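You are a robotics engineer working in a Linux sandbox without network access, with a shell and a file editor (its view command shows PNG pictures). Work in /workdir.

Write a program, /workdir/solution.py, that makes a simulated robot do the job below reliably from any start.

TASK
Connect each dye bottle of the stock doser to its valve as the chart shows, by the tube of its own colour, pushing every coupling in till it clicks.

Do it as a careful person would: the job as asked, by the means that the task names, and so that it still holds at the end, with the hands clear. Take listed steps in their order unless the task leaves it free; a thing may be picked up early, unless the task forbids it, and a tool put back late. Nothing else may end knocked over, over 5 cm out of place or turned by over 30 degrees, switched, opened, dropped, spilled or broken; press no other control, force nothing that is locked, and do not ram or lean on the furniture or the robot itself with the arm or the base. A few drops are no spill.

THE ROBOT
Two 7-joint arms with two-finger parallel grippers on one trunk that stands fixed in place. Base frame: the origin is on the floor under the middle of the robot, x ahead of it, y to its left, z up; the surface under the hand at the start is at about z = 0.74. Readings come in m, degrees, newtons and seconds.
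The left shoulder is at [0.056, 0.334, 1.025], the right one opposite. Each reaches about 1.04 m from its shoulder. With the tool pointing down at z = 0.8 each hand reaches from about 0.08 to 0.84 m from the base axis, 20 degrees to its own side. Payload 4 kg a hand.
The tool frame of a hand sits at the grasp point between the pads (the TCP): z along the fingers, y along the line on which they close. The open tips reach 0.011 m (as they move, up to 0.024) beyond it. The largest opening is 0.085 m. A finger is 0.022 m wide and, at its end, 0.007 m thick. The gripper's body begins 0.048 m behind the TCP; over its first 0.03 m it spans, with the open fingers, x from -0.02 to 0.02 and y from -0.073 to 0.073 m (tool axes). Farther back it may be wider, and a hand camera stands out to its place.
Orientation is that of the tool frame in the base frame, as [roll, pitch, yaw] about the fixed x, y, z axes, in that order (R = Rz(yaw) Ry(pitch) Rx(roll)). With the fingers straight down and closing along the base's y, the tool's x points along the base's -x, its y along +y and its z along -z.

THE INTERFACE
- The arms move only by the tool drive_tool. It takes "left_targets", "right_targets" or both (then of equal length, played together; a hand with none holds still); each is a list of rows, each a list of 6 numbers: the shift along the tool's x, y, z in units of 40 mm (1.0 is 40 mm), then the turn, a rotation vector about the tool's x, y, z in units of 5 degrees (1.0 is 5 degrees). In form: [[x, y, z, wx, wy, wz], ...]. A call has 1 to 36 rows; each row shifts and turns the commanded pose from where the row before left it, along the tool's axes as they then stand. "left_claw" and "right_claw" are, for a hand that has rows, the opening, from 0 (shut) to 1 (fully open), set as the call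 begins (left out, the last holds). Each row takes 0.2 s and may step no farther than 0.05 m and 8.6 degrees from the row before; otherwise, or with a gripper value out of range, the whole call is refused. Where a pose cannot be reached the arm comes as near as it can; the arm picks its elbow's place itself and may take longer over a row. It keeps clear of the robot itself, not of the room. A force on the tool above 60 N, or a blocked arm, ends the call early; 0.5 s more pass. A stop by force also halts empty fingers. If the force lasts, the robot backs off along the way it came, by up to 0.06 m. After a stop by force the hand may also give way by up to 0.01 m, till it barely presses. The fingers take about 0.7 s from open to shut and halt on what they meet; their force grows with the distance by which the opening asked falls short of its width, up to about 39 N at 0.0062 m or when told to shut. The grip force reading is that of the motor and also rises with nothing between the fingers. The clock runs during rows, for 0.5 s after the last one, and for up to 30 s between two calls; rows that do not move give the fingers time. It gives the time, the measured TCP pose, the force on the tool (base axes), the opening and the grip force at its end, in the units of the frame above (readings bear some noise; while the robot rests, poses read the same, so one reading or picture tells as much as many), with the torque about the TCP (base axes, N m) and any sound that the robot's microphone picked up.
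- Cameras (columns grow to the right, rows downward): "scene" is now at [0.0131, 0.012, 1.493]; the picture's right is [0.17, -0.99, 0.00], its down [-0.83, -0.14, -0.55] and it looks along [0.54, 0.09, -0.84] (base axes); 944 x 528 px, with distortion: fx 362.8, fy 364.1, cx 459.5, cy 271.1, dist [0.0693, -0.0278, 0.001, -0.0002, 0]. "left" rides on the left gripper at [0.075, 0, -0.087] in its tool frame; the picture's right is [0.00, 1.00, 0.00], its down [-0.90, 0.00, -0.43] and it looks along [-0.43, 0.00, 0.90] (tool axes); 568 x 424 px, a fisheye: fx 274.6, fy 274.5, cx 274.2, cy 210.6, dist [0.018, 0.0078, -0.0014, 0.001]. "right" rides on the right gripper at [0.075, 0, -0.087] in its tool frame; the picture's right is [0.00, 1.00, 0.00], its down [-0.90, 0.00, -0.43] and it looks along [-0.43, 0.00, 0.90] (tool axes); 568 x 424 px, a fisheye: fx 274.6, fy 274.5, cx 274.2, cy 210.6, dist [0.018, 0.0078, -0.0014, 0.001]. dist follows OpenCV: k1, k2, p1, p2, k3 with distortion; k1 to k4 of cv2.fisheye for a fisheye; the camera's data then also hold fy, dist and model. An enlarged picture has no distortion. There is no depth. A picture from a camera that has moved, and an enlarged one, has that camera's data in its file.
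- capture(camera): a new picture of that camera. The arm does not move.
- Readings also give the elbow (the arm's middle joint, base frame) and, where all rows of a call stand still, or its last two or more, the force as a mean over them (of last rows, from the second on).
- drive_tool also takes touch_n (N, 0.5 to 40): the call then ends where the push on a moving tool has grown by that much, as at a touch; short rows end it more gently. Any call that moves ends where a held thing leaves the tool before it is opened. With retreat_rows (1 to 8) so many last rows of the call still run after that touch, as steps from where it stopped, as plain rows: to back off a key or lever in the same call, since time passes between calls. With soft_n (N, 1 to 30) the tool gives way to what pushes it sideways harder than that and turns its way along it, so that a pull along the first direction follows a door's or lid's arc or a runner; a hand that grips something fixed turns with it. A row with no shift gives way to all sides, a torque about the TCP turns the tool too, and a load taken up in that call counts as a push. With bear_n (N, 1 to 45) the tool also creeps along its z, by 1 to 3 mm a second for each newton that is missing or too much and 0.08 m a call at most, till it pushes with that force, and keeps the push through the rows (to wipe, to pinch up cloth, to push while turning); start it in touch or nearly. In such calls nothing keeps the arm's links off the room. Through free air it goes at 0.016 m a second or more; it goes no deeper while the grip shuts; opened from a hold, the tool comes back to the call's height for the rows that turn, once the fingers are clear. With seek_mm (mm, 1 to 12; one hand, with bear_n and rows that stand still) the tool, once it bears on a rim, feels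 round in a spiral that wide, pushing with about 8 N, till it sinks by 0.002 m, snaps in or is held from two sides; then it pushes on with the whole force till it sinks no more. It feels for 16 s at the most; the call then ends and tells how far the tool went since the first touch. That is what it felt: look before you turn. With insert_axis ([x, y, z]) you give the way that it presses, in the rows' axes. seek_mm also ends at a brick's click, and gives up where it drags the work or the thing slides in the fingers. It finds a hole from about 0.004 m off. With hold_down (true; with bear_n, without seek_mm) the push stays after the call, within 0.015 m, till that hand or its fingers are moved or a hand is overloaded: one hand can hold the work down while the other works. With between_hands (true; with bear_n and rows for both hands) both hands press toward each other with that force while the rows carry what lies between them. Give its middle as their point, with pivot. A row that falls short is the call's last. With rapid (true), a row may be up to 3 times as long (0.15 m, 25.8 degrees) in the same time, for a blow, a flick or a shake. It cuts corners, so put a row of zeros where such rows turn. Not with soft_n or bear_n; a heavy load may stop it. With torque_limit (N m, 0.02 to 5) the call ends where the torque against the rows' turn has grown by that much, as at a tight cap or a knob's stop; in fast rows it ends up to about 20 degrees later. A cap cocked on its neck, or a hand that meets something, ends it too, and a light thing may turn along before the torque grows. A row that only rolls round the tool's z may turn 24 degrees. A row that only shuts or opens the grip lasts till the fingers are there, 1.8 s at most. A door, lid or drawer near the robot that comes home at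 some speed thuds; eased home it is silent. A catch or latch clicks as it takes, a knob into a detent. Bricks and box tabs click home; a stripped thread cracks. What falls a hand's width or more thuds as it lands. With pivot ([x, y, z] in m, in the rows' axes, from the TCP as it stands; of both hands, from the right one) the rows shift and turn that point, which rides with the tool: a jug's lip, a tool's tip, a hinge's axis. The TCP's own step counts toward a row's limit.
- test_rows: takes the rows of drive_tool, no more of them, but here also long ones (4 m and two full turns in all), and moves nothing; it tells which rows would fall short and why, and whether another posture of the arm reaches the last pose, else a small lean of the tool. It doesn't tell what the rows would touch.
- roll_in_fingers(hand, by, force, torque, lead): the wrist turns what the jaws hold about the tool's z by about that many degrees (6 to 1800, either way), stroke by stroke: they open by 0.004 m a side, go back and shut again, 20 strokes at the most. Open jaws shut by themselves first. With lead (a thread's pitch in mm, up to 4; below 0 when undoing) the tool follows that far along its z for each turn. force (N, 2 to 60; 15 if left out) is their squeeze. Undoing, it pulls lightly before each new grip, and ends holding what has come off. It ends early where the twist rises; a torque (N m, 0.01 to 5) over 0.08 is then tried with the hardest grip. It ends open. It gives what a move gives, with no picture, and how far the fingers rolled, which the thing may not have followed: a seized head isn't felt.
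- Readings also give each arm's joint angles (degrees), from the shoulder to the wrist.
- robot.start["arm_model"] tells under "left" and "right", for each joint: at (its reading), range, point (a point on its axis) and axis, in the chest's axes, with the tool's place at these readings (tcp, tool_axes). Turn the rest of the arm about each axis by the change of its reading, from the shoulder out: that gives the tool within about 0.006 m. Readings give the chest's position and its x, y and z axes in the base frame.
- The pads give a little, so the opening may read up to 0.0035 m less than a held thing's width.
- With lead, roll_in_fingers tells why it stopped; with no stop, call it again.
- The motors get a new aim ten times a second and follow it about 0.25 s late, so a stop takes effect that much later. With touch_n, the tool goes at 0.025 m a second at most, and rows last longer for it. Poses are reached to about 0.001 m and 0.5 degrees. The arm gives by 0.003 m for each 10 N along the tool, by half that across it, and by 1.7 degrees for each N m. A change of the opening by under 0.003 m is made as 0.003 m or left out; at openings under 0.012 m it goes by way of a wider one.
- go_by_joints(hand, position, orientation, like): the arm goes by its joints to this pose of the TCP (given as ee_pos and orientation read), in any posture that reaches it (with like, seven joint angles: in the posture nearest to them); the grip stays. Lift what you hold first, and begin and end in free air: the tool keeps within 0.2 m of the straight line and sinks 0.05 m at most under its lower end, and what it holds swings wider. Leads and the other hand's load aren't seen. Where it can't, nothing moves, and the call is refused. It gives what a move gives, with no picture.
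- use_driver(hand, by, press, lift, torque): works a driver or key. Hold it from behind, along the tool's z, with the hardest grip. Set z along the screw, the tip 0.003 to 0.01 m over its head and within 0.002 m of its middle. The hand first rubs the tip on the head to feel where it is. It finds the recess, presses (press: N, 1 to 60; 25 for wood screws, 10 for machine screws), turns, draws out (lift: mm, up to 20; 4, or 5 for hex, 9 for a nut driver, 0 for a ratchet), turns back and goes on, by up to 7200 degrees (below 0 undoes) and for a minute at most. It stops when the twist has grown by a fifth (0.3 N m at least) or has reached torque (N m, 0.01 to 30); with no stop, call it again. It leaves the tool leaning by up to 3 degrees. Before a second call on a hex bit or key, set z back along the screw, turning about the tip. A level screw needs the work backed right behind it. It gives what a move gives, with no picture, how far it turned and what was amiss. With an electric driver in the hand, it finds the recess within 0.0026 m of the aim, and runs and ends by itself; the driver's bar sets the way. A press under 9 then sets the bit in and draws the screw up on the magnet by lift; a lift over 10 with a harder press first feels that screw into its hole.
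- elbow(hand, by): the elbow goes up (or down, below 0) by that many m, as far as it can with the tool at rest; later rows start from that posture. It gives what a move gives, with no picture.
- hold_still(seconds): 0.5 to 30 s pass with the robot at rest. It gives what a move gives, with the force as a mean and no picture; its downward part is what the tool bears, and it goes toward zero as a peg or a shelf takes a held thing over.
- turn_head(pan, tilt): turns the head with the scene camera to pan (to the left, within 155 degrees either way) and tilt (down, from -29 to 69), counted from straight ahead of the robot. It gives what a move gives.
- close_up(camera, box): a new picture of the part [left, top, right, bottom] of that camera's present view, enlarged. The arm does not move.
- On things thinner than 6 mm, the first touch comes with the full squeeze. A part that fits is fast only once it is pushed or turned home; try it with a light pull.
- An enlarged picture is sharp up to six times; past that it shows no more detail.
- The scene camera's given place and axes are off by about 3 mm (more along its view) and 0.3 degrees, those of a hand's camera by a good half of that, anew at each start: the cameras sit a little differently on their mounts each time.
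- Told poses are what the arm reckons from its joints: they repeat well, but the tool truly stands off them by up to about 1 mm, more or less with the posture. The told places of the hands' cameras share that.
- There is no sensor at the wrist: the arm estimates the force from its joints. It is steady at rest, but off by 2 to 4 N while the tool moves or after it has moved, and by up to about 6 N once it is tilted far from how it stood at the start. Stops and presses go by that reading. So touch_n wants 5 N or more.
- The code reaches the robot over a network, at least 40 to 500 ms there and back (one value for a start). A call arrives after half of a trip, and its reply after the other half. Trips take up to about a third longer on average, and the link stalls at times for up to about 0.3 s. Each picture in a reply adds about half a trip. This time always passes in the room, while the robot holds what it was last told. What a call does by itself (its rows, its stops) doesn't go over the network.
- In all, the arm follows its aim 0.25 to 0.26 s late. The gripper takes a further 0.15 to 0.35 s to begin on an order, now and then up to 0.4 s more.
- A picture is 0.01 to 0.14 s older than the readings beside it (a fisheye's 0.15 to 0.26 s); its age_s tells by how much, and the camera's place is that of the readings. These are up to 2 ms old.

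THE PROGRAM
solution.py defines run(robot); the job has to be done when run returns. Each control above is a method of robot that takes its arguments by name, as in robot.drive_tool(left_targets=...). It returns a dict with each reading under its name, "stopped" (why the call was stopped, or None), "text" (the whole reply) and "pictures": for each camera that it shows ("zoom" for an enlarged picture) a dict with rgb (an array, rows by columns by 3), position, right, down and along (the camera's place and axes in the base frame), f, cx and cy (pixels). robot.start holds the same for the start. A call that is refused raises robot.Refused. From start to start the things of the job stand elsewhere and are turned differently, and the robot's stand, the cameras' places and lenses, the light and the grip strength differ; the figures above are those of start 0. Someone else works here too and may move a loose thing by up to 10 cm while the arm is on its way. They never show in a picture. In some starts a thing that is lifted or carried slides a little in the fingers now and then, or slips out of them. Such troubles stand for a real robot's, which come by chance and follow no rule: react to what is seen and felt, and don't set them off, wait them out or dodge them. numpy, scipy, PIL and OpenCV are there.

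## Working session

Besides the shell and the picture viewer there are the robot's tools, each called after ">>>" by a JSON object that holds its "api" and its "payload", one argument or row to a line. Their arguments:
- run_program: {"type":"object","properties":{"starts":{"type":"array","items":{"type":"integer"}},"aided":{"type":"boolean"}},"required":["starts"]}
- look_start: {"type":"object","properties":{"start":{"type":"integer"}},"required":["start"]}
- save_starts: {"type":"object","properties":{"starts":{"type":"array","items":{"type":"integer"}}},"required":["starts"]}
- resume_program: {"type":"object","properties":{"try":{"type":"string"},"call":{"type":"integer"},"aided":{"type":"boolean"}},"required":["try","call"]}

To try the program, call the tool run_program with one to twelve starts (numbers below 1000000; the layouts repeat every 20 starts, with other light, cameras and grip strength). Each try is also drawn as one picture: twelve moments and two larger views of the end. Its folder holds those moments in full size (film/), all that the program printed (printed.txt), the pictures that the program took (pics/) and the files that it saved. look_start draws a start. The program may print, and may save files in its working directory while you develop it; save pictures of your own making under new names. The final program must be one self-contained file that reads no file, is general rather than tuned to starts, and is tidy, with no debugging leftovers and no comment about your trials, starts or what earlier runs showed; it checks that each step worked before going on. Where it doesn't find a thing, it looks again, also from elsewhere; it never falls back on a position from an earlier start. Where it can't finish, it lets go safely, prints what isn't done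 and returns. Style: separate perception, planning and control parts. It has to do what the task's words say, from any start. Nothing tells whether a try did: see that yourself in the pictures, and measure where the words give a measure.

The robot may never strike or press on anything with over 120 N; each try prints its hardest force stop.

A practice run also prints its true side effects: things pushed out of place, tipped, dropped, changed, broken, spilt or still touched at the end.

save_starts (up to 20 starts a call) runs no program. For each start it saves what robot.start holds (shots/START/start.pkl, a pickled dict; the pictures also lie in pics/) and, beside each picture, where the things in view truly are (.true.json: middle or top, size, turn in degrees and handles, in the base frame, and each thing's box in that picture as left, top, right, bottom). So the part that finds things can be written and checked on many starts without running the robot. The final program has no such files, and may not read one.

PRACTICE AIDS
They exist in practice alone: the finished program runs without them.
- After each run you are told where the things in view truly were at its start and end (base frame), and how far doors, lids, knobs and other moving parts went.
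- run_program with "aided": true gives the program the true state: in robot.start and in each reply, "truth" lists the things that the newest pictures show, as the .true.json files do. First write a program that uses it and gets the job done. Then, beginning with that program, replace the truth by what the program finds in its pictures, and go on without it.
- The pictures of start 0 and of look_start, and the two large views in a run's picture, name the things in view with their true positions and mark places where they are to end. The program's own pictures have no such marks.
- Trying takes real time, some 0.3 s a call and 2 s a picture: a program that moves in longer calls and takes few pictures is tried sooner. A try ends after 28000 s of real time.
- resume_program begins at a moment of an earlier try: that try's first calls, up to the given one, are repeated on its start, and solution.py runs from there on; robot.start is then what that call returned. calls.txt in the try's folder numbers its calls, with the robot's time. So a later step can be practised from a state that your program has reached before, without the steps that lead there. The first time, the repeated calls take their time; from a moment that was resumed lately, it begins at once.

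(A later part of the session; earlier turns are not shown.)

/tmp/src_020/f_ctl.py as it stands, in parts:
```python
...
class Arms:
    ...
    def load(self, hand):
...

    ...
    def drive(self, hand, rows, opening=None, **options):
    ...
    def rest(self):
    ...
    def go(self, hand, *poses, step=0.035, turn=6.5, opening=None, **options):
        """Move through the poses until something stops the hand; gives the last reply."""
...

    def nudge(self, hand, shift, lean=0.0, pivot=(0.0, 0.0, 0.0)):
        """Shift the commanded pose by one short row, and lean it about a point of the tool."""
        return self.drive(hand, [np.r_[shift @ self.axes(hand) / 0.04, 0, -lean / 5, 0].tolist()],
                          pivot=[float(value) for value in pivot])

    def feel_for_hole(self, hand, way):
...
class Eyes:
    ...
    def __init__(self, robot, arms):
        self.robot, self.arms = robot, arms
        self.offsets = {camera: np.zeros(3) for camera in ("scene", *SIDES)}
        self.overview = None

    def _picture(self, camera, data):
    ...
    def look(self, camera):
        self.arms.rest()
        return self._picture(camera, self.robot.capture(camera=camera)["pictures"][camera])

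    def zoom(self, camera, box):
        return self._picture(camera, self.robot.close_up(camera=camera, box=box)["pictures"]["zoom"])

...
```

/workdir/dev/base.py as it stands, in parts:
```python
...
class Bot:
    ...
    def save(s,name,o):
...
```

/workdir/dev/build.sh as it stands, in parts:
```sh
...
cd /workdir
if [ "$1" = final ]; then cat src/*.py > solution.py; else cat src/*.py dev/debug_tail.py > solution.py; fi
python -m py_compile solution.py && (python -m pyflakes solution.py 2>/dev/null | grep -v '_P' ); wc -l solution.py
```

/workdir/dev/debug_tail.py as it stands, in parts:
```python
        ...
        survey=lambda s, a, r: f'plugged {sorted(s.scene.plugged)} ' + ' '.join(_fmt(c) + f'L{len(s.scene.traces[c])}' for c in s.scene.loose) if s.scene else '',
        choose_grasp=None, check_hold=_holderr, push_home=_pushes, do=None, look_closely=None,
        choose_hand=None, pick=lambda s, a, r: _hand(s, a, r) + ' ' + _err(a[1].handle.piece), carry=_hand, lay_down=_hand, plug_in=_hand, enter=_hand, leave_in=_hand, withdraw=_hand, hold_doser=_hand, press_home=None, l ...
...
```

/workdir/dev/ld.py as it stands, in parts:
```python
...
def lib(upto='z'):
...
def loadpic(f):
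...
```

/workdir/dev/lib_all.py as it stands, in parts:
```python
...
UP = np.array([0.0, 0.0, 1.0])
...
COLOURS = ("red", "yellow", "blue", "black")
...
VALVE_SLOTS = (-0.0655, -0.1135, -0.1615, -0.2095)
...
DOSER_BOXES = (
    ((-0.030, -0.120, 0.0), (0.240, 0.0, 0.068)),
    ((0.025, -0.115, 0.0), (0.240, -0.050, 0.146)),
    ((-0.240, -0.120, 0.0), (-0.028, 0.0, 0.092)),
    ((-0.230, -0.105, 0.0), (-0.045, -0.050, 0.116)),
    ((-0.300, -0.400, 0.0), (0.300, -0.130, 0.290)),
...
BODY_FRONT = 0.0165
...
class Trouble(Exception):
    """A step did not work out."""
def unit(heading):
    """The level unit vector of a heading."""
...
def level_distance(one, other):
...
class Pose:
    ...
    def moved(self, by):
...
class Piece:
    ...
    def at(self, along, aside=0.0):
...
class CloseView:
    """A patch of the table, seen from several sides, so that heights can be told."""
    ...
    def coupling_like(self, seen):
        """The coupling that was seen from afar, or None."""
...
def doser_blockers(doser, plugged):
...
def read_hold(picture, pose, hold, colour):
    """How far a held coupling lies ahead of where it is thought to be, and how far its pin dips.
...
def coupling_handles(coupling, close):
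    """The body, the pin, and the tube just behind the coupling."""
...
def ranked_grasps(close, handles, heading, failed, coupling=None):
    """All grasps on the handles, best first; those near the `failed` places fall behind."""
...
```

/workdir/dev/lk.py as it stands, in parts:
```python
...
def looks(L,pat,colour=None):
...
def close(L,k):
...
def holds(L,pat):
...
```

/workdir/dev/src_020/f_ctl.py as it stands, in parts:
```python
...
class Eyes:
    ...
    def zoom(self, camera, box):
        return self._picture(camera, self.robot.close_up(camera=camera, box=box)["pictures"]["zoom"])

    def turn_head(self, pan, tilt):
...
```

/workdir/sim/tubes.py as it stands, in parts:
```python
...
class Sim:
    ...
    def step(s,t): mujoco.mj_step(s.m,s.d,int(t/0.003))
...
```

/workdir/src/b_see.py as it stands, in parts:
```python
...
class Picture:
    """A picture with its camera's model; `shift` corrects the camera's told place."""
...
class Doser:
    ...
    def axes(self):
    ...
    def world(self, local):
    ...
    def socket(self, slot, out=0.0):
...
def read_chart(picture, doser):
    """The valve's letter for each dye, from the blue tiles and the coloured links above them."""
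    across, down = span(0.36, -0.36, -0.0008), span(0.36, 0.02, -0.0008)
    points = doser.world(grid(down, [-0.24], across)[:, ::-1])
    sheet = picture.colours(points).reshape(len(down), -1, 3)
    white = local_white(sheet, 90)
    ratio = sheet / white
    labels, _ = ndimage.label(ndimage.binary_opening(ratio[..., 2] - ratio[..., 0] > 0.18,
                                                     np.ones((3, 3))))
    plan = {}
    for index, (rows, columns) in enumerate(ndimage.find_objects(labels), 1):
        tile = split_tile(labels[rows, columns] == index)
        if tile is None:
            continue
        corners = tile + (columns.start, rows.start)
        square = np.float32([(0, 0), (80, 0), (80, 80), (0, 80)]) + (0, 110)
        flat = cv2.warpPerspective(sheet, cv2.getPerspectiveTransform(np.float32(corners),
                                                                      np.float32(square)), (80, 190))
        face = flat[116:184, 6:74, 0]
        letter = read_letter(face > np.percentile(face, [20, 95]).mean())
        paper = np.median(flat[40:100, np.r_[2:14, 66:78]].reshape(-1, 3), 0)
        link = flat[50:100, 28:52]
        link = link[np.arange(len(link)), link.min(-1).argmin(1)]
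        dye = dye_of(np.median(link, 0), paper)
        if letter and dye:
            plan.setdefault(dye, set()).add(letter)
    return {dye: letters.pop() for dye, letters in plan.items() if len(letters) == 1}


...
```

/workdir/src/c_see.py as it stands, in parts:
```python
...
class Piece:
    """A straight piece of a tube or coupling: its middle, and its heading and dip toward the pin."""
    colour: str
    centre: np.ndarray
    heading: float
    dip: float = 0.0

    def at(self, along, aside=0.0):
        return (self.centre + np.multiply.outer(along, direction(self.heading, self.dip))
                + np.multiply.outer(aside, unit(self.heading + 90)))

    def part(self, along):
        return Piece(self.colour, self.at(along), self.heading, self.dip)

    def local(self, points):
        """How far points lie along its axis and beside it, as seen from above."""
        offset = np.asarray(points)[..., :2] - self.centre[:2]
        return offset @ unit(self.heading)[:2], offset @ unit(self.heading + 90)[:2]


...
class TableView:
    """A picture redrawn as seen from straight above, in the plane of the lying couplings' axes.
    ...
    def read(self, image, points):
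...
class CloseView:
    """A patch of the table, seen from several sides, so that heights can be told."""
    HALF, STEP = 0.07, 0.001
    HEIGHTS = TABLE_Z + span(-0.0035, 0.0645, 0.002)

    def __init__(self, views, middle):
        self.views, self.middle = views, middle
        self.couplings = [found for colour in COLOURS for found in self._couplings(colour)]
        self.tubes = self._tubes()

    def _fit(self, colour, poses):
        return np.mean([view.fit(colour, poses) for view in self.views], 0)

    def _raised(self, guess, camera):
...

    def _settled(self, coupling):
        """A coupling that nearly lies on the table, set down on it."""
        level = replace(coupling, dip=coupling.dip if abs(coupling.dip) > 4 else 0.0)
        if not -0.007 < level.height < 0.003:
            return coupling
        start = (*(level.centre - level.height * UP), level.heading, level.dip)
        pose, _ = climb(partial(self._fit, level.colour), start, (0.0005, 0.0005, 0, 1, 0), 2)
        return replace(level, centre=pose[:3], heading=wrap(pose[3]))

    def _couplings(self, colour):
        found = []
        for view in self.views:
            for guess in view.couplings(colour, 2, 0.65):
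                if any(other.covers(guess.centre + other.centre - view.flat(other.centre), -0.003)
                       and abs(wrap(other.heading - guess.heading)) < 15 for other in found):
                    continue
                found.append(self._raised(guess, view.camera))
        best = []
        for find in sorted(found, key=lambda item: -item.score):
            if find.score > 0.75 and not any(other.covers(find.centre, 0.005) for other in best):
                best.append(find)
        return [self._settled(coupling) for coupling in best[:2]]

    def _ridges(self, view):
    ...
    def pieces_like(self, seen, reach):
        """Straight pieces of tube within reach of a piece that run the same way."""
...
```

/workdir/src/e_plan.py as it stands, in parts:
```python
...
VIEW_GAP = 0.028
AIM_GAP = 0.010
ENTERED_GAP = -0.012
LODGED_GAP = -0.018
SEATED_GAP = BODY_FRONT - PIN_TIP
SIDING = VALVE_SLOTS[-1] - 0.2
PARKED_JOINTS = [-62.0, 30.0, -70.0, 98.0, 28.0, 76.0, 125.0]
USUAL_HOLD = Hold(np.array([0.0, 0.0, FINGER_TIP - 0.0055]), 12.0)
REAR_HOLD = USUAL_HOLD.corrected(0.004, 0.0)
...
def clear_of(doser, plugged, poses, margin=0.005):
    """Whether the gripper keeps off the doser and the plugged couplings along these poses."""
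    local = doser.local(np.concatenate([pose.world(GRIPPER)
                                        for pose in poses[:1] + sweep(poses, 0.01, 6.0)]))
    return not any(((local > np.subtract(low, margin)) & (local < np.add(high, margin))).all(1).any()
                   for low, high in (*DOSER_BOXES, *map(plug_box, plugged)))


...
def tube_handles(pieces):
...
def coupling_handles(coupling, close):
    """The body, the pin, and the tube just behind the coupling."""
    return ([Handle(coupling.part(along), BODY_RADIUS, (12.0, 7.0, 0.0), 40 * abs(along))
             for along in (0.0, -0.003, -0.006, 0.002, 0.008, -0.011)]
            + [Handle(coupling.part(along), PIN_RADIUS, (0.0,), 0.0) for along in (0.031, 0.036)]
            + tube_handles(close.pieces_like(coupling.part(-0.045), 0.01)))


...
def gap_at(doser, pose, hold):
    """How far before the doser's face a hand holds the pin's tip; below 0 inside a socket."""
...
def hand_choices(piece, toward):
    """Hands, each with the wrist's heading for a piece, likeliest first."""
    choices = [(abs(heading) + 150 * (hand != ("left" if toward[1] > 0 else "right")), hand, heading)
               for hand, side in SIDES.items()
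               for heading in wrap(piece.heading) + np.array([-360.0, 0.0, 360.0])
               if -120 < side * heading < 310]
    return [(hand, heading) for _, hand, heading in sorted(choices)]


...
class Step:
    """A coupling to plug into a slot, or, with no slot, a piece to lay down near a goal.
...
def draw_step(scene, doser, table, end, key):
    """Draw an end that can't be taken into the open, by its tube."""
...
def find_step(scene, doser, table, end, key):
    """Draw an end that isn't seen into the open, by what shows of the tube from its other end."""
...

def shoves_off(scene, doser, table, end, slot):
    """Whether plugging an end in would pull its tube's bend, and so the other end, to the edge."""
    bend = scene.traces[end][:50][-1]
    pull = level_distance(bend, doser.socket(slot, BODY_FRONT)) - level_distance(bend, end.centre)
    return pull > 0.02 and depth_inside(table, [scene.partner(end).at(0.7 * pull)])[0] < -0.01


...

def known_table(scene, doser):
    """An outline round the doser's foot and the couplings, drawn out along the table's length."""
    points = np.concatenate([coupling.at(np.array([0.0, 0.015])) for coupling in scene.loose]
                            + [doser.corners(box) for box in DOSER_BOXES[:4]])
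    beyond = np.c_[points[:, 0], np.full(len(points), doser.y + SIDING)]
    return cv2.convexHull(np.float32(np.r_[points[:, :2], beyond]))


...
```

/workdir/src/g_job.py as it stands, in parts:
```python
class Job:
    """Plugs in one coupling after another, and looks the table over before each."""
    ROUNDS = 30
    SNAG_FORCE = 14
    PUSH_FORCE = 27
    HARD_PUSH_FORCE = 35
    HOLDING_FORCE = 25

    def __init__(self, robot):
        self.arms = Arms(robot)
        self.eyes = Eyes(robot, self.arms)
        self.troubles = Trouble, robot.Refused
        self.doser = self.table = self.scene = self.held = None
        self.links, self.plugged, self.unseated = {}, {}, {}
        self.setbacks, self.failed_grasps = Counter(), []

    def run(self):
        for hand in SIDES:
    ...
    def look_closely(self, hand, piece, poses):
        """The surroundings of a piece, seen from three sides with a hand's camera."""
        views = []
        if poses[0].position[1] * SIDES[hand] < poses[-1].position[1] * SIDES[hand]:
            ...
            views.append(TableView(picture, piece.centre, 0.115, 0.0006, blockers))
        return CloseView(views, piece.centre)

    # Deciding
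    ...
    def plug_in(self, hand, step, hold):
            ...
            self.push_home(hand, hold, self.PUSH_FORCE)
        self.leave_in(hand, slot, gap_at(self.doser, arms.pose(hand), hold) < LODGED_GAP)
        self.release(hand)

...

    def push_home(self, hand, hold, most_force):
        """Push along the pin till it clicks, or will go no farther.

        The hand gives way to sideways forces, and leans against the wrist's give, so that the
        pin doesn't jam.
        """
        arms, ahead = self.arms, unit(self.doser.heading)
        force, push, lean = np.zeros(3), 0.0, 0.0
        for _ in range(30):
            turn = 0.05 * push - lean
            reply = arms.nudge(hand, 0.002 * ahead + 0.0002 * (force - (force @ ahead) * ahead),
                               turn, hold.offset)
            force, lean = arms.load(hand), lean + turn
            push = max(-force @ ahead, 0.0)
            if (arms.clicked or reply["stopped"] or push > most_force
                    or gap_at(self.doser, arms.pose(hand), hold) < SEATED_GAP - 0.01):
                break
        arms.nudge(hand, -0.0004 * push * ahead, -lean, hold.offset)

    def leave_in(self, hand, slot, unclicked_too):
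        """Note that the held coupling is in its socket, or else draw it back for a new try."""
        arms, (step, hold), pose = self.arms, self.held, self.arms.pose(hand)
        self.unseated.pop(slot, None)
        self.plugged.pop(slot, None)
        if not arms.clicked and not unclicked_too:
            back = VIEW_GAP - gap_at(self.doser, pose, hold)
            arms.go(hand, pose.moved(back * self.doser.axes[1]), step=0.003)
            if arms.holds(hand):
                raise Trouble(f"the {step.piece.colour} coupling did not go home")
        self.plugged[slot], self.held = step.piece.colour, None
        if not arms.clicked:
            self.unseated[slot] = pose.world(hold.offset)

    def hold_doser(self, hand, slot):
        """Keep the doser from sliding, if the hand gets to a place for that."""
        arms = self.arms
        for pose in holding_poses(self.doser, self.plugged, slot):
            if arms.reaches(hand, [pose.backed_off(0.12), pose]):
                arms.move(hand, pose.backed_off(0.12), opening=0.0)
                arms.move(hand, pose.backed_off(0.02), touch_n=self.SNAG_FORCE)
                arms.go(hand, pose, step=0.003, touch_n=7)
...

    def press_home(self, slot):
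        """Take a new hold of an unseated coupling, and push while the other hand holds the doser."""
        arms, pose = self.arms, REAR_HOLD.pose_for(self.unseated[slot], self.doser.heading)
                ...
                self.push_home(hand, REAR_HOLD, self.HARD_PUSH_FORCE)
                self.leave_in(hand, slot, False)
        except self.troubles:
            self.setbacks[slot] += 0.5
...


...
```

```bash
cd /workdir/dev && cat > t_bias.py <<'E'
# raw height error of close views (first 3 looks of each hand), against truth
from lk import *; L=lib()
L.CloseView._settled=lambda s,c:c
L.CloseView._tubes=lambda s:{}
from collections import defaultdict
R_=defaultdict(list); cnt=defaultdict(int)
for k in looks(L,sys.argv[1]):
    key=(k['tag'].split('#')[0],k['hand'])
    if cnt[key]>=3: continue
    cnt[key]+=1
    c=close(L,k)
    for f in c.couplings:
        T=[t for t in k['truth'] if t['name']==f.colour+' coupling']
        if not T: continue
        t=min(T,key=lambda t:L.level_distance(t['centre'],f.at(0.0115))); e=(f.at(0.0115)-t['centre'])*1e3
        if np.hypot(*e[:2])<8: R_[key].append((e[2],t['centre'][2],f.dip))
for key,v in R_.items():
    v=np.array(v); print(key,'med %.1f'%np.median(v[:,0]),v[:,0].round(1))
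E
(timeout 560 python t_bias.py '021_*' > /tmp/b21.txt 2>&1 &) ; timeout 560 python t_bias.py '020_*' > /tmp/b20.txt 2>&1; sleep 5; cat /tmp/b21.txt /tmp/b20.txt
```

```text
('021.40', 'right') med -1.7 [ 0.3 -2.  -1.8 -0.  -0.2 -1.9 -2.1 -1.6]
('021.40', 'left') med -1.5 [-3.  -1.8 -1.2 -2.3 -0.1 -1.4 -1.5 -1.5]
('021.41', 'right') med -3.9 [-1.6 -2.5 -4.3 -4.6 -6.8 -3.5]
('021.41', 'left') med 2.0 [1.4 0.8 3.  2.  3. ]
('021.45', 'right') med 0.0 [ 1.1 -3.9 -0.6  0.5  0.1 -0.1]
('021.45', 'left') med 1.2 [ 2.1  4.4  0.5 -0.6  1.2  2.5  1.1]
('021.47', 'right') med 1.3 [  2.6  -0.6   1.6   0.9   2.9   2.    1.5  -2.9   1.1 -14.1]
('021.47', 'left') med -1.8 [-1.4 -2.3 -0.3 -2.1]
('021.49', 'right') med -2.3 [-0.7 -2.9 -3.2 -2.3 -2.5 -1.6 -0.6]
('021.49', 'left') med -6.5 [ -5.6 -11.2  -8.4  -5.5  -6.7  -8.4  -6.2  -5.7  -5.4  -7.6]
('021.51', 'right') med 1.2 [ 1.4  2.6  0.1  0.6  0.4  2.1 -0.5  1.2  1.8]
('021.51', 'left') med -2.8 [-2.8 -2.3 -3.4 -3.1 -0.8 -6.1 -2.5]
('021.52', 'right') med -1.3 [-0.2 -1.4 -2.3 -1.7 -0.5 -1.3 -3.9 -0.7 -1. ]
('021.52', 'left') med -2.5 [-2.  -2.5 -3.8 -2.5 -2.5 -2.5]
('021.53', 'right') med -3.4 [-5.  -3.4 -2.9 -1.1  0.1 -2.4 -3.9 -4.3 -4. ]
('021.53', 'left') med -0.0 [ 0.7 -0.1 -0.  -1.2  0.1 -0.  -1. ]
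('021.54', 'right') med -2.3 [-3.7 -1.7 -3.3 -1.5 -5.  -1.8 -2.3]
('021.54', 'left') med -2.7 [-3.3 -3.4 -2.7 -1.8 -2.9 -2.2 -1.6]
('021.55', 'right') med -0.4 [ 0.6 -2.2 -2.3 -0.5  0.1 -2.2 -0.3 -0.1]
('021.55', 'left') med -6.7 [-6.6 -7.4 -6.  -7.7 -5.9 -6.4 -6.8 -7.3 -6.9 -6.3]
('021.58', 'right') med -1.8 [-2.3 -3.4  0.7 -0.4 -2.9  0.3 -1.3 -3.1]
('021.58', 'left') med 1.9 [-1.5  1.9  2.2  2.3  1. ]
('021.59', 'right') med -0.0 [-2.  -1.7  0.8  3.9 -0.4  1.  -0.5  4.  -0.2 -0.   1.7]
('021.59', 'left') med -2.6 [-2.5 -1.  -6.5 -2.3 -2.7 -3. ]
('020.21', 'right') med -4.6 [-1.6 -2.5 -5.1 -5.  -5.  -4.2]
('020.21', 'left') med -1.0 [-2.2 -1.2 -0.6 -1.  -0.6]
('020.22', 'right') med -2.5 [-0.7 -4.5 -2.9 -2.1 -0.5 -5.1 -3.1 -1.7]
('020.22', 'left') med -0.2 [ 0.8  0.6 -0.5 -1.  -1.   0.1 -0.8  0. ]
('020.23', 'right') med -0.8 [-0.6 -0.8 -3.4 -1.9 -0.2 -1.4 -3.8 -0.5 -0.4]
('020.23', 'left') med 0.9 [2.  1.  0.9 0.4 0.6]
('020.24', 'right') med -0.3 [ 1.7 -2.   0.2 -0.3  0.2 -0.3 -0.3 -1.3]
('020.24', 'left') med 0.9 [ 1.9  2.   0.9  0.9  0.5 -0.2]
('020.26', 'right') med -0.1 [-1.2 -0.8  0.4  1.  -4.8 -0.5  0.4  0.2]
('020.26', 'left') med 0.3 [ 0.9 -0.1  0.1  0.3  0.5]
('020.28', 'right') med -2.9 [ 0.1 -5.4 -3.4 -2.8 -0.3 -5.9 -1.9 -2.9]
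('020.28', 'left') med -4.0 [-3.8 -4.6 -5.1 -4.4 -3.7 -4.  -3.9 -3.3]
('020.29', 'right') med -1.9 [-1.  -3.6 -1.9 -2.7 -1.4 -0.6 -2.7]
('020.29', 'left') med -3.3 [-1.6 -2.8 -3.9 -5.5 -3.3]
('020.30', 'right') med -3.8 [-4.3 -3.1 -3.8 -4.8 -3.3]
('020.30', 'left') med -0.2 [-0.2 -0.9 -1.7  1.1  2.4  1.   1.  -1.3 -0.5]
('020.32', 'right') med -3.4 [-2.7 -4.2 -5.4 -5.2 -2.6 -2.2 -4.9 -3.4 -2.9]
('020.32', 'left') med 0.9 [0.3 1.7 0.8 1.4 1.  0.9]
('020.35', 'right') med -0.8 [ 0.7 -1.9 -1.4 -0.3 -0.1 -2.6 -0.2 -1.8]
('020.35', 'left') med -0.5 [-1.9  0.7 -0.5  0.7 -2.2 -0.4  1.8 -0.8 -1.1]
('020.36', 'right') med -1.4 [ 0.3 -6.3 -2.6 -0.5 -0.8 -5.7 -2.4 -1.  -1.5 -1.4  1.5]
('020.36', 'left') med -1.7 [-4.1 -2.4 -1.6 -1.6 -1.7]
('020.37', 'right') med -4.3 [-5.1 -4.3 -5.1 -3.5 -2.1]
('020.37', 'left') med -2.7 [-1.7 -1.5 -7.  -2.8 -2.6 -3.2 -2.7]
```

```bash
cd /workdir/dev && cat t_hold4.py && cat > t_hold5.py <<'E'
from lk import *; L=lib()
B={}
for f in ('/tmp/b20.txt','/tmp/b21.txt'):
    for l in open(f):
        m=re.match(r"\('(.*?)', '(.*?)'\) med (\S+)",l)
        if m: B[m[1],m[2]]=float(m[3])
sight=np.array([-0.43,0,0.9]); out=[]
for pat in ('020_*','021_*'):
  for k in holds(L,pat):
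    b=B.get((k['tag'].split('#')[0],k['hand']))
    if b is None: continue
    r=[b]
    p0=k['pic'].position.copy()
    for bb in (0,b):
        k['pic'].position=p0+k['pose'].axes@(sight/0.9*bb*1e-3)
        a,d=L.read_hold(k['pic'],k['pose'],k['hold'],k['colour']); r+=[a*1e3-k['ahead'],d-k['dip']]
    out.append(r)
A=np.array(out); np.save('/tmp/h5.npy',A)
ok=(np.abs(A[:,2])<6)&(np.abs(A[:,1])<4); A=A[ok]; print(len(out),ok.sum())
print('mean',A.mean(0).round(2),'sd',A.std(0).round(2)); print(np.corrcoef(A.T)[0].round(2))
E
timeout 550 python t_hold5.py
```

```text
from lk import *; L=lib(); E=[]
for pat in sys.argv[1:]:
  for k in holds(L,pat):
    a,d=L.read_hold(k['pic'],k['pose'],k['hold'],k['colour']); e=d-k['dip']; tip=k['gz']-33*np.sin(np.radians(e)); E.append((e,tip,a*1e3-k['ahead']))
    if abs(e-.7)>2.2: print(k['tag'],k['colour'],'true',k['ahead'],k['dip'],'read %.1f %.1f'%(a*1e3,d))
E=np.array(E); print(len(E),E.mean(0).round(2),E.std(0).round(2))
194 193
mean [-1.48 -0.68  0.59 -0.53 -0.07] sd [1.83 1.64 1.16 1.63 1.22]
[ 1.    0.15 -0.41  0.03  0.36]
```

```bash
cd /workdir/dev && python t_depth.py '02[01]_*'; cat t_jam.py; tail -30 ../runs/022_start47/printed.txt; tail -30 ../runs/023_start45/printed.txt; tail -30 ../runs/024_start49/printed.txt
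```

```text
travel from entered to click [ 9.7 12.8 19.5 22.1 25.  27.  30.9]
30 1 [0. 0. 0. 0.]
28 3 [1. 1. 3. 4.]
26 28 [-0.  1.  3.  6.]
24 67 [-1.  1.  4. 10.]
22 92 [-0.  2.  4. 11.]
20 191 [-0.  2.  6. 18.]
18 343 [ 2.  6.  9. 21.]
16 133 [ 5.  8. 12. 22.]
14 123 [ 2.  5. 18. 22.]
12 435 [ 2.  8. 17. 25.]
10 606 [ 5. 13. 20. 28.]
8 214 [12. 17. 22. 28.]
6 7 [11. 12. 14. 15.]
4 70 [ 9. 11. 14. 18.]
2 155 [ 8. 11. 14. 20.]
0 228 [ 8. 10. 13. 20.]
import re,glob,sys,pickle,numpy as np
from scipy.spatial.transform import Rotation as Rot
for a in sys.argv[1:]:
    run,n=a.split(':'); d='/workdir/runs/'+run.replace('.','_start'); n=int(n)
    log=[x for x in pickle.load(open(d+'/log.pkl','rb'))[1] if isinstance(x[2],dict)]
    m=re.search(r'#%d-(\d+) enter\[(\w+) D\((.*?)\) (\S+) H\((.*?)\)\]'%n,open(d+'/notes.txt').read()); h=m[2]
    D=list(map(float,m[3].split(',')));u=np.array([np.cos(np.radians(D[2])),np.sin(np.radians(D[2])),0]);v=np.array([-u[1],u[0],0]); B=np.array([u,v,[0,0,1]])
    q0=log[n-1][2]; g=lambda q,k:np.array(q[h+'_'+k]); print(a,h,m[4],m[5])
    k=n
    while k<int(m[1]) or 'pivot' in log[k][1]: k+=1
    for _,kw,q in log[n:k+1]:
        A=Rot.from_euler('xyz',g(q,'orientation'),degrees=True).as_matrix(); lean=np.degrees(np.arcsin(A[:,2]@u)); yaw=np.degrees(np.arcsin(-A[:,1]@u)); 
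        p=B@(g(q,'ee_pos')-g(q0,'ee_pos'))*1e3; f=B@(g(q,'contact_force')-g(q0,'contact_force')); M=B@(g(q,'moment')-g(q0,'moment'))
        print('   p %5.1f %4.1f %4.1f lean %4.1f yaw %4.1f F %5.1f %4.1f %4.1f M %5.2f %5.2f %5.2f'%(*p,lean,yaw,*f,*M),'snap' if 'snap' in q['text'] else '')
right Pose(position=array([ 0.4741, -0.2254,  0.7926]), heading=-5.430597288621243, lean=np.float64(8.800052773761932), roll=np.float64(-0.19764566689520235)) [-24.9   4.7  -0.5]
tilt [1.5 0. ] p [ 9.  -0.1 -1.4] lean 1.9 yaw -0.2 F [-10.   1.  -6.] 
tilt [1.5 0. ] p [10.1  0.1 -1.3] lean 2.0 yaw -0.2 F [-12.   0.  -2.] 
tilt [1.5 0. ] p [12.3  0.  -1.5] lean 2.1 yaw -0.2 F [-11.   0.  -2.] CLICK
left Pose(position=array([0.4777, 0.1263, 0.7946]), heading=-3.498952820525176, lean=np.float64(0.6000009137866102), roll=np.float64(0.099994516930985)) [-23.2   4.4   2.4]
tilt [1.5 0. ] p [ 1.9  0.3 -0.8] lean 1.3 yaw -0.2 F [-18.  -1.  -1.] 
tilt [1.5 0. ] p [ 2.5  0.4 -0.9] lean 1.2 yaw -0.2 F [-22.  -0.   1.] 
tilt [1.5 1.2] p [12.6 -0.1 -1.3] lean 2.0 yaw 1.0 F [-8.  1. -4.] CLICK
right Pose(position=array([ 0.5558, -0.063 ,  0.7915]), heading=8.653310747931528, lean=np.float64(13.500079236665906), roll=np.float64(-0.19447396255679383)) [-23.1  -5.    2.2]
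tilt [1.5 0. ] p [ 5.5  0.2 -0.8] lean 1.6 yaw -0.0 F [-11.   0.  -2.] 
tilt [1.5 0. ] p [ 6.7 -0.1 -0.8] lean 1.6 yaw 0.1 F [-13.  -0.  -2.] 
tilt [1.5 0. ] p [ 9.9  0.1 -0.7] lean 1.8 yaw 0.1 F [-11.   1.   0.] CLICK
```

```bash
cd /workdir && cp -r src dev/src_021 && python - <<'E'
import re
def sub(path, old, new):
    s = open(path).read(); assert s.count(old) == 1, (path, old, s.count(old)); open(path, 'w').write(s.replace(old, new))

# 1. valve first instead of sheltering
P = 'src/e_plan.py'
s = open(P).read()
a, b = s.index('def shoves_off('), s.index('def known_table(')
s = s[:a] + '''def first_slot(scene, doser, end, free):
    """The nearer socket for an end; but the valve, if the way there would shove the other end.

    A tube that is pulled by its bend pushes its other end on, and the table ends near the bottles.
    """
    slot = min(free, key=lambda slot: level_distance(doser.socket(slot), end.centre))
    bend = scene.traces[end][:50][-1]
    pull = level_distance(bend, doser.socket(slot, BODY_FRONT)) - level_distance(bend, end.centre)
    return min(free) if pull > 0.02 else slot


def next_steps(scene, doser, table, links, setbacks):
    """What can be done next, best first; a step falls behind by its setbacks, and is then dropped.

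    Short links come first, so that later tubes pass round them.  An end that has to wait is first
    moved away from the sockets.
    """
    steps = []
    for turn, colour in enumerate(sorted(links, key=lambda key: links[key][0] - links[key][1])):
        free = [slot for slot in links[colour] if slot not in scene.plugged]
        loose = sorted((end for end in scene.loose if end.colour == colour),
                       key=lambda end: doser.local(end.centre)[1])
        for index, end in enumerate(loose):
            key, rank, partner = (colour, len(free), index), 4 * turn + index, scene.partner(end)
            left, out, _ = doser.local(end.centre)
            if steps and out < 0.08 and abs(left) < 0.27:
                goal = doser.world((left, 0.15, 0.0))
                steps.append((3.5, Step(end, goal, (*key, "clear"), partner)))
            slot = first_slot(scene, doser, end, free)
            steps.append((rank, Step(end, doser.socket(slot), (*key, "plug"), partner, slot=slot)))
            if len(scene.traces[end]) > 8:
                steps.append((rank + 2.6, draw_step(scene, doser, table, end, (*key, "draw"))))
        ends = scene.ends(colour)
        if len(ends) == 1 and len(scene.traces[ends[0]]) > 8:
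            steps.append((4 * turn + 2, find_step(scene, doser, table, ends[0], (colour, "find"))))
    steps.sort(key=lambda item: item[0] + setbacks[item[1].key])
    return [step for _, step in steps if setbacks[step.key] < MOST_SETBACKS]


''' + s[b:]
open(P, 'w').write(s)
sub(P, 'LODGED_GAP = -0.018\n', '')
sub(P, 'SIDING = VALVE_SLOTS[-1] - 0.2\n', 'SIDING = VALVE_SLOTS[-1] - 0.2\nMOST_SETBACKS = 12\n')

# 4. the tube behind a coupling is at the coupling's height
sub(P, '''    """The body, the pin, and the tube just behind the coupling."""
''', '''    """The body, the pin, and the tube just behind the coupling."""
    behind = coupling.part(-0.045)
''')
sub(P, '''            + tube_handles(close.pieces_like(coupling.part(-0.045), 0.01)))''',
'''            + tube_handles(piece for piece in close.pieces_like(behind, 0.01)
                           if piece.centre[2] < behind.centre[2] + 0.01))''')

# height bias of the hand cameras
C = 'src/c_see.py'
sub(C, '''    """A patch of the table, seen from several sides, so that heights can be told."""
''', '''    """A patch of the table, seen from several sides, so that heights can be told.

    `sink` is how far below their true height the couplings that lie flat on the table appear.
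    """
''')
sub(C, '''        self.couplings = [found for colour in COLOURS for found in self._couplings(colour)]
''', '''        found = [coupling for colour in COLOURS for coupling in self._couplings(colour)]
        self.sink = np.median([TableView.LEVEL - coupling.centre[2] for coupling in found
                               if abs(coupling.dip) <= 4 and self._lies(coupling)] or 0.0)
        self.couplings = [self._settled(coupling) for coupling in found]
''')
sub(C, '''    def _settled(self, coupling):''', '''    @staticmethod
    def _lies(coupling):
        return -0.014 < coupling.height < 0.003

    def _settled(self, coupling):''')
sub(C, "        if not -0.007 < level.height < 0.003:\n", "        if not self._lies(level):\n")
sub(C, "        return [self._settled(coupling) for coupling in best[:2]]\n", "        return best[:2]\n")
F = 'src/f_ctl.py'
sub(F, '''        self.overview = None
''', '''        self.standoffs = dict.fromkeys(self.offsets, 0.0)
        self.overview = None
''')
sub(F, '''        self.arms.rest()
        return self._picture(camera, self.robot.capture(camera=camera)["pictures"][camera])
''', '''        self.arms.rest()
        picture = self._picture(camera, self.robot.capture(camera=camera)["pictures"][camera])
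        picture.position -= self.standoffs[camera] * picture.axes[:, 2]
        return picture
''')
G = 'src/g_job.py'
sub(G, '''        return CloseView(views, piece.centre)
''', '''        close = CloseView(views, piece.centre)
        self.eyes.standoffs[hand] += 0.6 * close.sink
        return close
''')

# 2. wiggle
sub(F, '''    def nudge(self, hand, shift, lean=0.0, pivot=(0.0, 0.0, 0.0)):
        """Shift the commanded pose by one short row, and lean it about a point of the tool."""
        return self.drive(hand, [np.r_[shift @ self.axes(hand) / 0.04, 0, -lean / 5, 0].tolist()],
                          pivot=[float(value) for value in pivot])
''', '''    def nudge(self, hand, shift, turn, pivot):
        """Shift the commanded pose by one short row, and turn it about a point of the tool."""
        row = np.array([shift / 0.04, turn / 5]) @ self.axes(hand)
        return self.drive(hand, [row.ravel().tolist()], pivot=[float(value) for value in pivot])
''')
s = open(G).read()
a, b = s.index('    def push_home('), s.index('    def hold_doser(')
s = s[:a] + '''    def push_home(self, hand, hold, most_force):
        """Push along the pin till it clicks, or will go no farther.

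        So that the pin doesn't jam, the hand gives way to sideways forces and leans against the
        wrist's give.  Where the pin sticks, the hand rocks it about its tip as the push grows.
        """
        arms, (left, out, _) = self.arms, self.doser.axes
        rocks, rock = [yaw * UP - lean * left for lean, yaw in self.ROCKS], np.zeros(3)
        force, push, tilt = np.zeros(3), 0.0, np.zeros(3)
        for _ in range(45):
            limit, before = most_force - len(rocks), rock
            if push > limit:
                rock = rocks.pop(0)
            shift = (0.0002 * (force - (force @ out) * out) - 0.002 * (push < limit + 4) * out
                     + np.cross(np.radians(rock - before), 0.035 * out))
            turn = rock - 0.05 * push * left - tilt
            reply = arms.nudge(hand, shift, turn, hold.offset)
            force, tilt = arms.load(hand), tilt + turn
            push = max(force @ out, 0.0)
            if (arms.clicked or reply["stopped"] or (push > most_force and not rocks)
                    or gap_at(self.doser, arms.pose(hand), hold) < SEATED_GAP - 0.01):
                break
        arms.nudge(hand, 0.0004 * push * out - np.cross(np.radians(rock), 0.035 * out), -tilt,
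                   hold.offset)

    def comes_out(self, hand, hold):
        """Draw an unclicked coupling back with a light pull; False if it is stuck in its socket."""
        arms, out = self.arms, self.doser.axes[1]
        pose = arms.pose(hand)
        gap = gap_at(self.doser, pose, hold)
        if arms.go(hand, pose.moved((AIM_GAP - gap) * out), step=0.001, touch_n=10)["stopped"]:
            return False
        arms.go(hand, pose.moved((VIEW_GAP - gap) * out), step=0.003)
        return arms.holds(hand)

    def leave_in(self, hand, slot):
        """Note that the held coupling is in its socket, or else draw it back for a new try."""
        arms, (step, hold), pose = self.arms, self.held, self.arms.pose(hand)
        self.unseated.pop(slot, None)
        self.plugged.pop(slot, None)
        if not arms.clicked and self.comes_out(hand, hold):
            raise Trouble(f"the {step.piece.colour} coupling did not go home")
        self.plugged[slot], self.held = step.piece.colour, None
        if not arms.clicked:
            self.unseated[slot] = pose.world(hold.offset)

''' + s[b:]
open(G, 'w').write(s)
sub(G, "        self.leave_in(hand, slot, gap_at(self.doser, arms.pose(hand), hold) < LODGED_GAP)\n", "        self.leave_in(hand, slot)\n")
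sub(G, "                self.leave_in(hand, slot, False)\n", "                self.leave_in(hand, slot)\n")
sub(G, "    PUSH_FORCE = 27\n", "    PUSH_FORCE = 28\n")
sub(G, "    HOLDING_FORCE = 25\n", '''    HOLDING_FORCE = 25
    ROCKS = ((1.5, 0), (1.5, 1.2), (1.5, -1.2), (3, 0), (0, 1.5), (0, -1.5),
             (-1.5, 0), (3, 1.5), (3, -1.5), (4.5, 0), (-3, 0), (0, 0))
''')
E
grep -n "touch" runs/021_start55/notes.txt | head -5; python - <<'E'
import pickle
st,LOG=pickle.load(open('/workdir/runs/021_start41/log.pkl','rb'))
from collections import Counter
print(Counter(str(x[2]['stopped'])[:80] for x in LOG if isinstance(x[2],dict)))
E
```

```text
Counter({'None': 477, 'stopped in row 1 (left hand): it sank and bears again, or is held from two sides': 3, 'stopped in row 3 (left hand): the force on the tool changed by as much as was as': 2, 'stopped in row 9 (left hand): the force on the tool changed by as much as was as': 2, 'stopped in row 21 (left hand): the force on the tool changed by as much as was a': 1})
```

```bash
cd /workdir && python - <<'E'
G='src/g_job.py'
s = open(G).read()
a, b = s.index('    def comes_out('), s.index('    def hold_doser(')
s = s[:a] + '''    def comes_out(self, hand, hold):
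        """Draw an unclicked coupling back with a light pull; False if it sticks in its socket."""
        pose = self.arms.pose(hand)
        back = (VIEW_GAP - gap_at(self.doser, pose, hold)) * self.doser.axes[1]
        return not self.arms.go(hand, pose.moved(back), step=0.001, touch_n=10)["stopped"]

    def leave_in(self, hand, slot):
        """Note that the held coupling is in its socket, or else draw it back for a new try."""
        arms, (step, hold) = self.arms, self.held
        self.unseated.pop(slot, None)
        self.plugged.pop(slot, None)
        clicked = arms.clicked
        if not clicked and self.comes_out(hand, hold):
            raise Trouble(f"the {step.piece.colour} coupling did not go home")
        self.plugged[slot], self.held = step.piece.colour, None
        if not clicked:
            self.unseated[slot] = arms.pose(hand).world(hold.offset)

''' + s[b:]
open(G, 'w').write(s)
s=open('dev/debug_tail.py').read()
s=s.replace("do=None, look_closely=None,","do=None, look_closely=lambda s, a, r: f'sink {r.sink*1e3:.1f} standoff {s.eyes.standoffs[a[0]]*1e3:.1f}' if r else '', comes_out=_hand,")
open('dev/debug_tail.py','w').write(s)
E
dev/build.sh; awk 'length>100{print FILENAME": "FNR": "length}' src/*.py
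cd dev && cat > t_sink.py <<'E'
# replays the close looks of a run with the running height correction
from lk import *; L=lib()
from collections import defaultdict
S=defaultdict(float)
for k in looks(L,sys.argv[1]):
    key=(k['tag'].split('#')[0],k['hand']); V=[]
    for f,o,g in k['pics']:
        P=L.Picture(loadpic(f),o); P.position-=S[key]*P.axes[:,2]
        V.append(L.TableView(P,k['seen'].centre,0.115,0.0006,[g,*L.doser_blockers(k['doser'],())]))
    c=L.CloseView(V,k['seen'].centre); S[key]+=0.6*c.sink; out=''
    if isinstance(k['seen'],L.Coupling):
        f=c.coupling_like(k['seen'])
        if f:
            t=min([t for t in k['truth'] if t['name']==f.colour+' coupling'],key=lambda t:L.level_distance(t['centre'],f.at(0.0115))); e=(f.at(0.0115)-t['centre'])*1e3
            G=L.ranked_grasps(c,L.coupling_handles(f,c),f.heading,[],f)
            out='err %.1f %.1f %.1f ztrue %.1f'%(e@L.unit(f.heading),e@L.unit(f.heading+90),e[2],(t['centre'][2]-0.7485)*1e3)+(' r%.1f c%.1f'%(G[0].handle.radius*1e3,G[0].cost) if G else ' none')
    print(k['tag'],k['hand'],'sink %.1f -> %.1f'%(c.sink*1e3,S[key]*1e3),out)
E
(timeout 500 python t_sink.py 021_start55 > /tmp/s55.txt 2>&1 &); timeout 500 python t_sink.py 021_start49; timeout 200 python t_sink.py 021_start41; cat /tmp/s55.txt
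```

```text
1889 solution.py
src/b_see.py: 276: 101
src/c_see.py: 3: 101
src/e_plan.py: 71: 101
src/e_plan.py: 231: 101
src/f_ctl.py: 150: 101
src/g_job.py: 365: 101
021.49#16 right sink 2.9 -> 1.7 err 1.9 -0.5 0.5 ztrue -0.5 r8.5 c0.3
021.49#55 right sink 0.0 -> 1.7 err 1.6 -0.9 0.7 ztrue -0.5 r8.5 c0.0
021.49#119 right sink 0.0 -> 1.8 err 1.1 -1.0 0.5 ztrue -0.5 r8.5 c0.0
021.49#156 right sink 0.0 -> 1.8 err 1.1 -0.3 -0.5 ztrue 0.5 r8.5 c0.0
021.49#196 left sink 6.3 -> 3.8 err 1.6 -0.8 -0.5 ztrue 0.5 r8.5 c0.3
021.49#219 left sink 3.4 -> 5.8 err 0.8 -0.7 -0.5 ztrue 0.5 r8.5 c0.0
021.49#242 left sink 0.9 -> 6.4 err -0.4 -1.2 -0.5 ztrue 0.5 r8.5 c0.0
021.49#289 right sink 1.3 -> 2.5 err -0.6 -1.9 0.7 ztrue -0.5 r8.5 c0.0
021.49#333 right sink -0.1 -> 2.5 err -0.7 -1.4 -0.5 ztrue 0.5 r8.5 c1.3
021.49#358 right sink -0.5 -> 2.2 err -0.5 0.3 13.8 ztrue -13.5 r8.5 c0.0
021.49#383 left sink 1.7 -> 7.4 err -0.1 -1.7 -0.5 ztrue 0.5 r8.5 c0.0
021.49#428 right sink 0.0 -> 2.2 err 0.5 -2.2 -0.3 ztrue -17.5 r2.5 c2.5
021.49#452 right sink 0.0 -> 2.2 err 0.6 -1.1 -0.5 ztrue 0.5 r8.5 c0.0
021.41#16 right sink 4.2 -> 2.5 err -0.6 -1.5 0.5 ztrue -0.5 r8.5 c1.1
021.41#59 right sink 3.4 -> 4.6 err -1.1 -0.9 -0.5 ztrue 0.5 r8.5 c0.0
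021.41#100 left sink -1.7 -> -1.0 err -1.5 -2.9 -0.3 ztrue 0.5 r8.5 c0.5
021.41#125 left sink -0.2 -> -1.1 err -2.4 -1.3 -0.5 ztrue 0.5 r8.5 c0.8
021.41#162 right sink -0.3 -> 4.4 err -3.1 -1.4 -0.5 ztrue 0.5 r8.5 c0.0
021.41#203 left sink -2.0 -> -2.3 err -1.4 -3.2 -0.5 ztrue 0.5 r3.0 c1.5
021.41#226 left sink -0.6 -> -2.7 err -1.4 -2.0 -0.5 ztrue 0.5 r8.5 c0.0
021.41#263 right sink -0.6 -> 4.0 err -1.4 0.0 0.5 ztrue -0.5 r8.5 c0.0
021.41#329 left sink 0.6 -> -2.3 err -1.1 -2.2 -0.5 ztrue 0.5 r8.5 c0.0
021.41#370 left sink 0.0 -> -2.3 err -1.1 -2.4 -0.5 ztrue 0.5 r8.5 c0.0
021.41#446 right sink 0.0 -> 4.0 err -1.9 -1.5 -0.5 ztrue 0.5 r8.5 c0.0
021.55#16 right sink 2.3 -> 1.4 err 0.1 0.6 0.5 ztrue -0.5 r8.5 c0.7
021.55#54 right sink 0.3 -> 1.6 err -0.3 0.9 -0.5 ztrue 0.5 r8.5 c0.0
021.55#92 left sink 6.9 -> 4.1 err -1.5 0.9 0.7 ztrue -0.5 r3.0 c1.6
021.55#115 right sink -1.0 -> 1.0 err -0.0 1.2 0.5 ztrue -0.5 r8.5 c0.0
021.55#152 right sink 0.0 -> 1.0 err -0.4 0.6 0.5 ztrue -0.5 r8.5 c0.0
021.55#191 left sink 3.2 -> 6.1 err -2.2 0.6 0.5 ztrue -0.5 r3.0 c1.6
021.55#214 left sink 2.0 -> 7.3 err -2.8 0.8 0.5 ztrue -0.5 r8.5 c0.0
021.55#260 right sink 1.1 -> 1.6 err -0.2 -2.2 -0.5 ztrue 0.5 r8.5 c0.0
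021.55#300 right sink 0.0 -> 1.6 err 2.3 0.0 0.2 ztrue 17.5 r8.5 c1.2
021.55#339 left sink 1.1 -> 7.9 err -3.2 -0.0 -0.5 ztrue 0.5 r8.5 c0.0
021.55#362 left sink 0.3 -> 8.1 err -3.4 0.2 -0.5 ztrue 0.5 r8.5 c0.0
021.55#385 left sink 0.9 -> 8.6 err -3.5 0.4 -0.5 ztrue 0.5 r8.5 c0.0
021.55#408 left sink 0.3 -> 8.8 err -3.1 1.0 -0.5 ztrue 0.5 r8.5 c0.0
021.55#431 left sink -0.6 -> 8.5 err -3.2 0.5 -0.5 ztrue 0.5 r8.5 c0.0
021.55#454 left sink 0.0 -> 8.5 err -4.0 0.3 0.5 ztrue -0.5 r8.5 c0.0
021.55#477 left sink 0.3 -> 8.6 err -2.6 1.1 -0.5 ztrue 0.5 r8.5 c0.0
021.55#503 left sink 0.0 -> 8.6 
021.55#527 right sink 0.0 -> 1.6 
021.55#543 right sink 0.0 -> 1.6 
021.55#559 right sink 0.0 -> 1.6 
021.55#584 right sink -0.6 -> 1.2 err 2.2 -0.8 -0.5 ztrue 0.5 r3.0 c1.5
021.55#607 right sink 0.0 -> 1.2 err 1.5 0.5 0.5 ztrue -0.5 r8.5 c0.8
```

```bash
cd /workdir && python - <<'E'
def sub(path, old, new):
    s = open(path).read(); assert s.count(old) == 1, (path, old, s.count(old)); open(path, 'w').write(s.replace(old, new))
C='src/c_see.py'
sub(C,'''        self.sink = np.median([TableView.LEVEL - coupling.centre[2] for coupling in found
                               if abs(coupling.dip) <= 4 and self._lies(coupling)] or 0.0)
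''','''        sinks = [TableView.LEVEL - each.centre[2] for each in found if abs(each.dip) <= 4]
        self.sink = np.median([sink for sink in sinks if -0.003 < sink < 0.012] or 0.0)
''')
sub(C,'''    @staticmethod
    def _lies(coupling):
        return -0.014 < coupling.height < 0.003

''','')
sub(C,"        if not self._lies(level):\n","        if not -0.007 < level.height + max(self.sink, 0.0) < 0.003:\n")
sub(C,'''    """A straight piece of a tube or coupling: its middle, and its heading and dip toward the pin."""''','''    """A straight piece of tube or coupling: its middle, and its heading and dip toward the pin."""''')
sub('src/b_see.py','''        flat = cv2.warpPerspective(sheet, cv2.getPerspectiveTransform(np.float32(corners),
                                                                      np.float32(square)), (80, 190))
''','''        upright = cv2.getPerspectiveTransform(np.float32(corners), np.float32(square))
        flat = cv2.warpPerspective(sheet, upright, (80, 190))
''')
P='src/e_plan.py'
sub(P,'''    return not any(((local > np.subtract(low, margin)) & (local < np.add(high, margin))).all(1).any()
                   for low, high in (*DOSER_BOXES, *map(plug_box, plugged)))''','''    return not any(((local + margin > low) & (local - margin < high)).all(1).any()
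                   for low, high in (*DOSER_BOXES, *map(plug_box, plugged)))''')
sub(P,'''    choices = [(abs(heading) + 150 * (hand != ("left" if toward[1] > 0 else "right")), hand, heading)
''','''    choices = [(abs(heading) + 150 * (side * toward[1] < 0), hand, heading)
''')
sub('src/f_ctl.py','''        return self._picture(camera, self.robot.close_up(camera=camera, box=box)["pictures"]["zoom"])
''','''        reply = self.robot.close_up(camera=camera, box=box)
        return self._picture(camera, reply["pictures"]["zoom"])
''')
sub('src/g_job.py','''        """Take a new hold of an unseated coupling, and push while the other hand holds the doser."""''','''        """Take an unseated coupling anew, and push while the other hand holds the doser."""''')
E
dev/build.sh; awk 'length>100{print FILENAME": "FNR": "length}' src/*.py; cd dev; python t_steps.py 021.45:311 021.52:257 021.53:302 021.49:333 021.58:373 021.54:259 021.54:180 021.54:98 021.54:18
```

```text
1886 solution.py
021.45:311 [('red', 2, 0, 'plug'), ('red', 2, 1, 'plug'), ('red', 2, 0, 'draw'), ('red', 2, 1, 'draw')]
021.52:257 [('red', 2, 0, 'plug'), ('red', 2, 1, 'plug'), ('red', 2, 0, 'draw'), ('red', 2, 1, 'draw')]
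021.53:302 [('red', 2, 0, 'plug'), ('red', 2, 1, 'plug'), ('red', 2, 0, 'draw'), ('red', 2, 1, 'draw')]
021.49:333 [('red', 2, 0, 'plug'), ('red', 2, 1, 'plug'), ('red', 2, 0, 'draw'), ('red', 2, 1, 'draw')]
021.58:373 [('red', 2, 0, 'plug'), ('red', 2, 1, 'plug'), ('red', 2, 0, 'draw'), ('red', 2, 1, 'draw')]
021.54:259 [('red', 2, 0, 'plug'), ('red', 2, 1, 'plug'), ('red', 2, 0, 'draw'), ('red', 2, 1, 'draw')]
021.54:180 [('blue', 2, 0, 'plug'), ('blue', 2, 1, 'plug'), ('blue', 2, 0, 'draw'), ('blue', 2, 1, 'draw'), ('red', 2, 0, 'plug')]
021.54:98 [('yellow', 2, 0, 'plug'), ('yellow', 2, 1, 'plug'), ('yellow', 2, 0, 'draw'), ('yellow', 2, 1, 'draw'), ('blue', 2, 0, 'plug')]
021.54:18 [('black', 2, 0, 'plug'), ('black', 2, 1, 'plug'), ('black', 2, 0, 'draw'), ('black', 2, 1, 'draw'), ('yellow', 2, 0, 'plug')]
```

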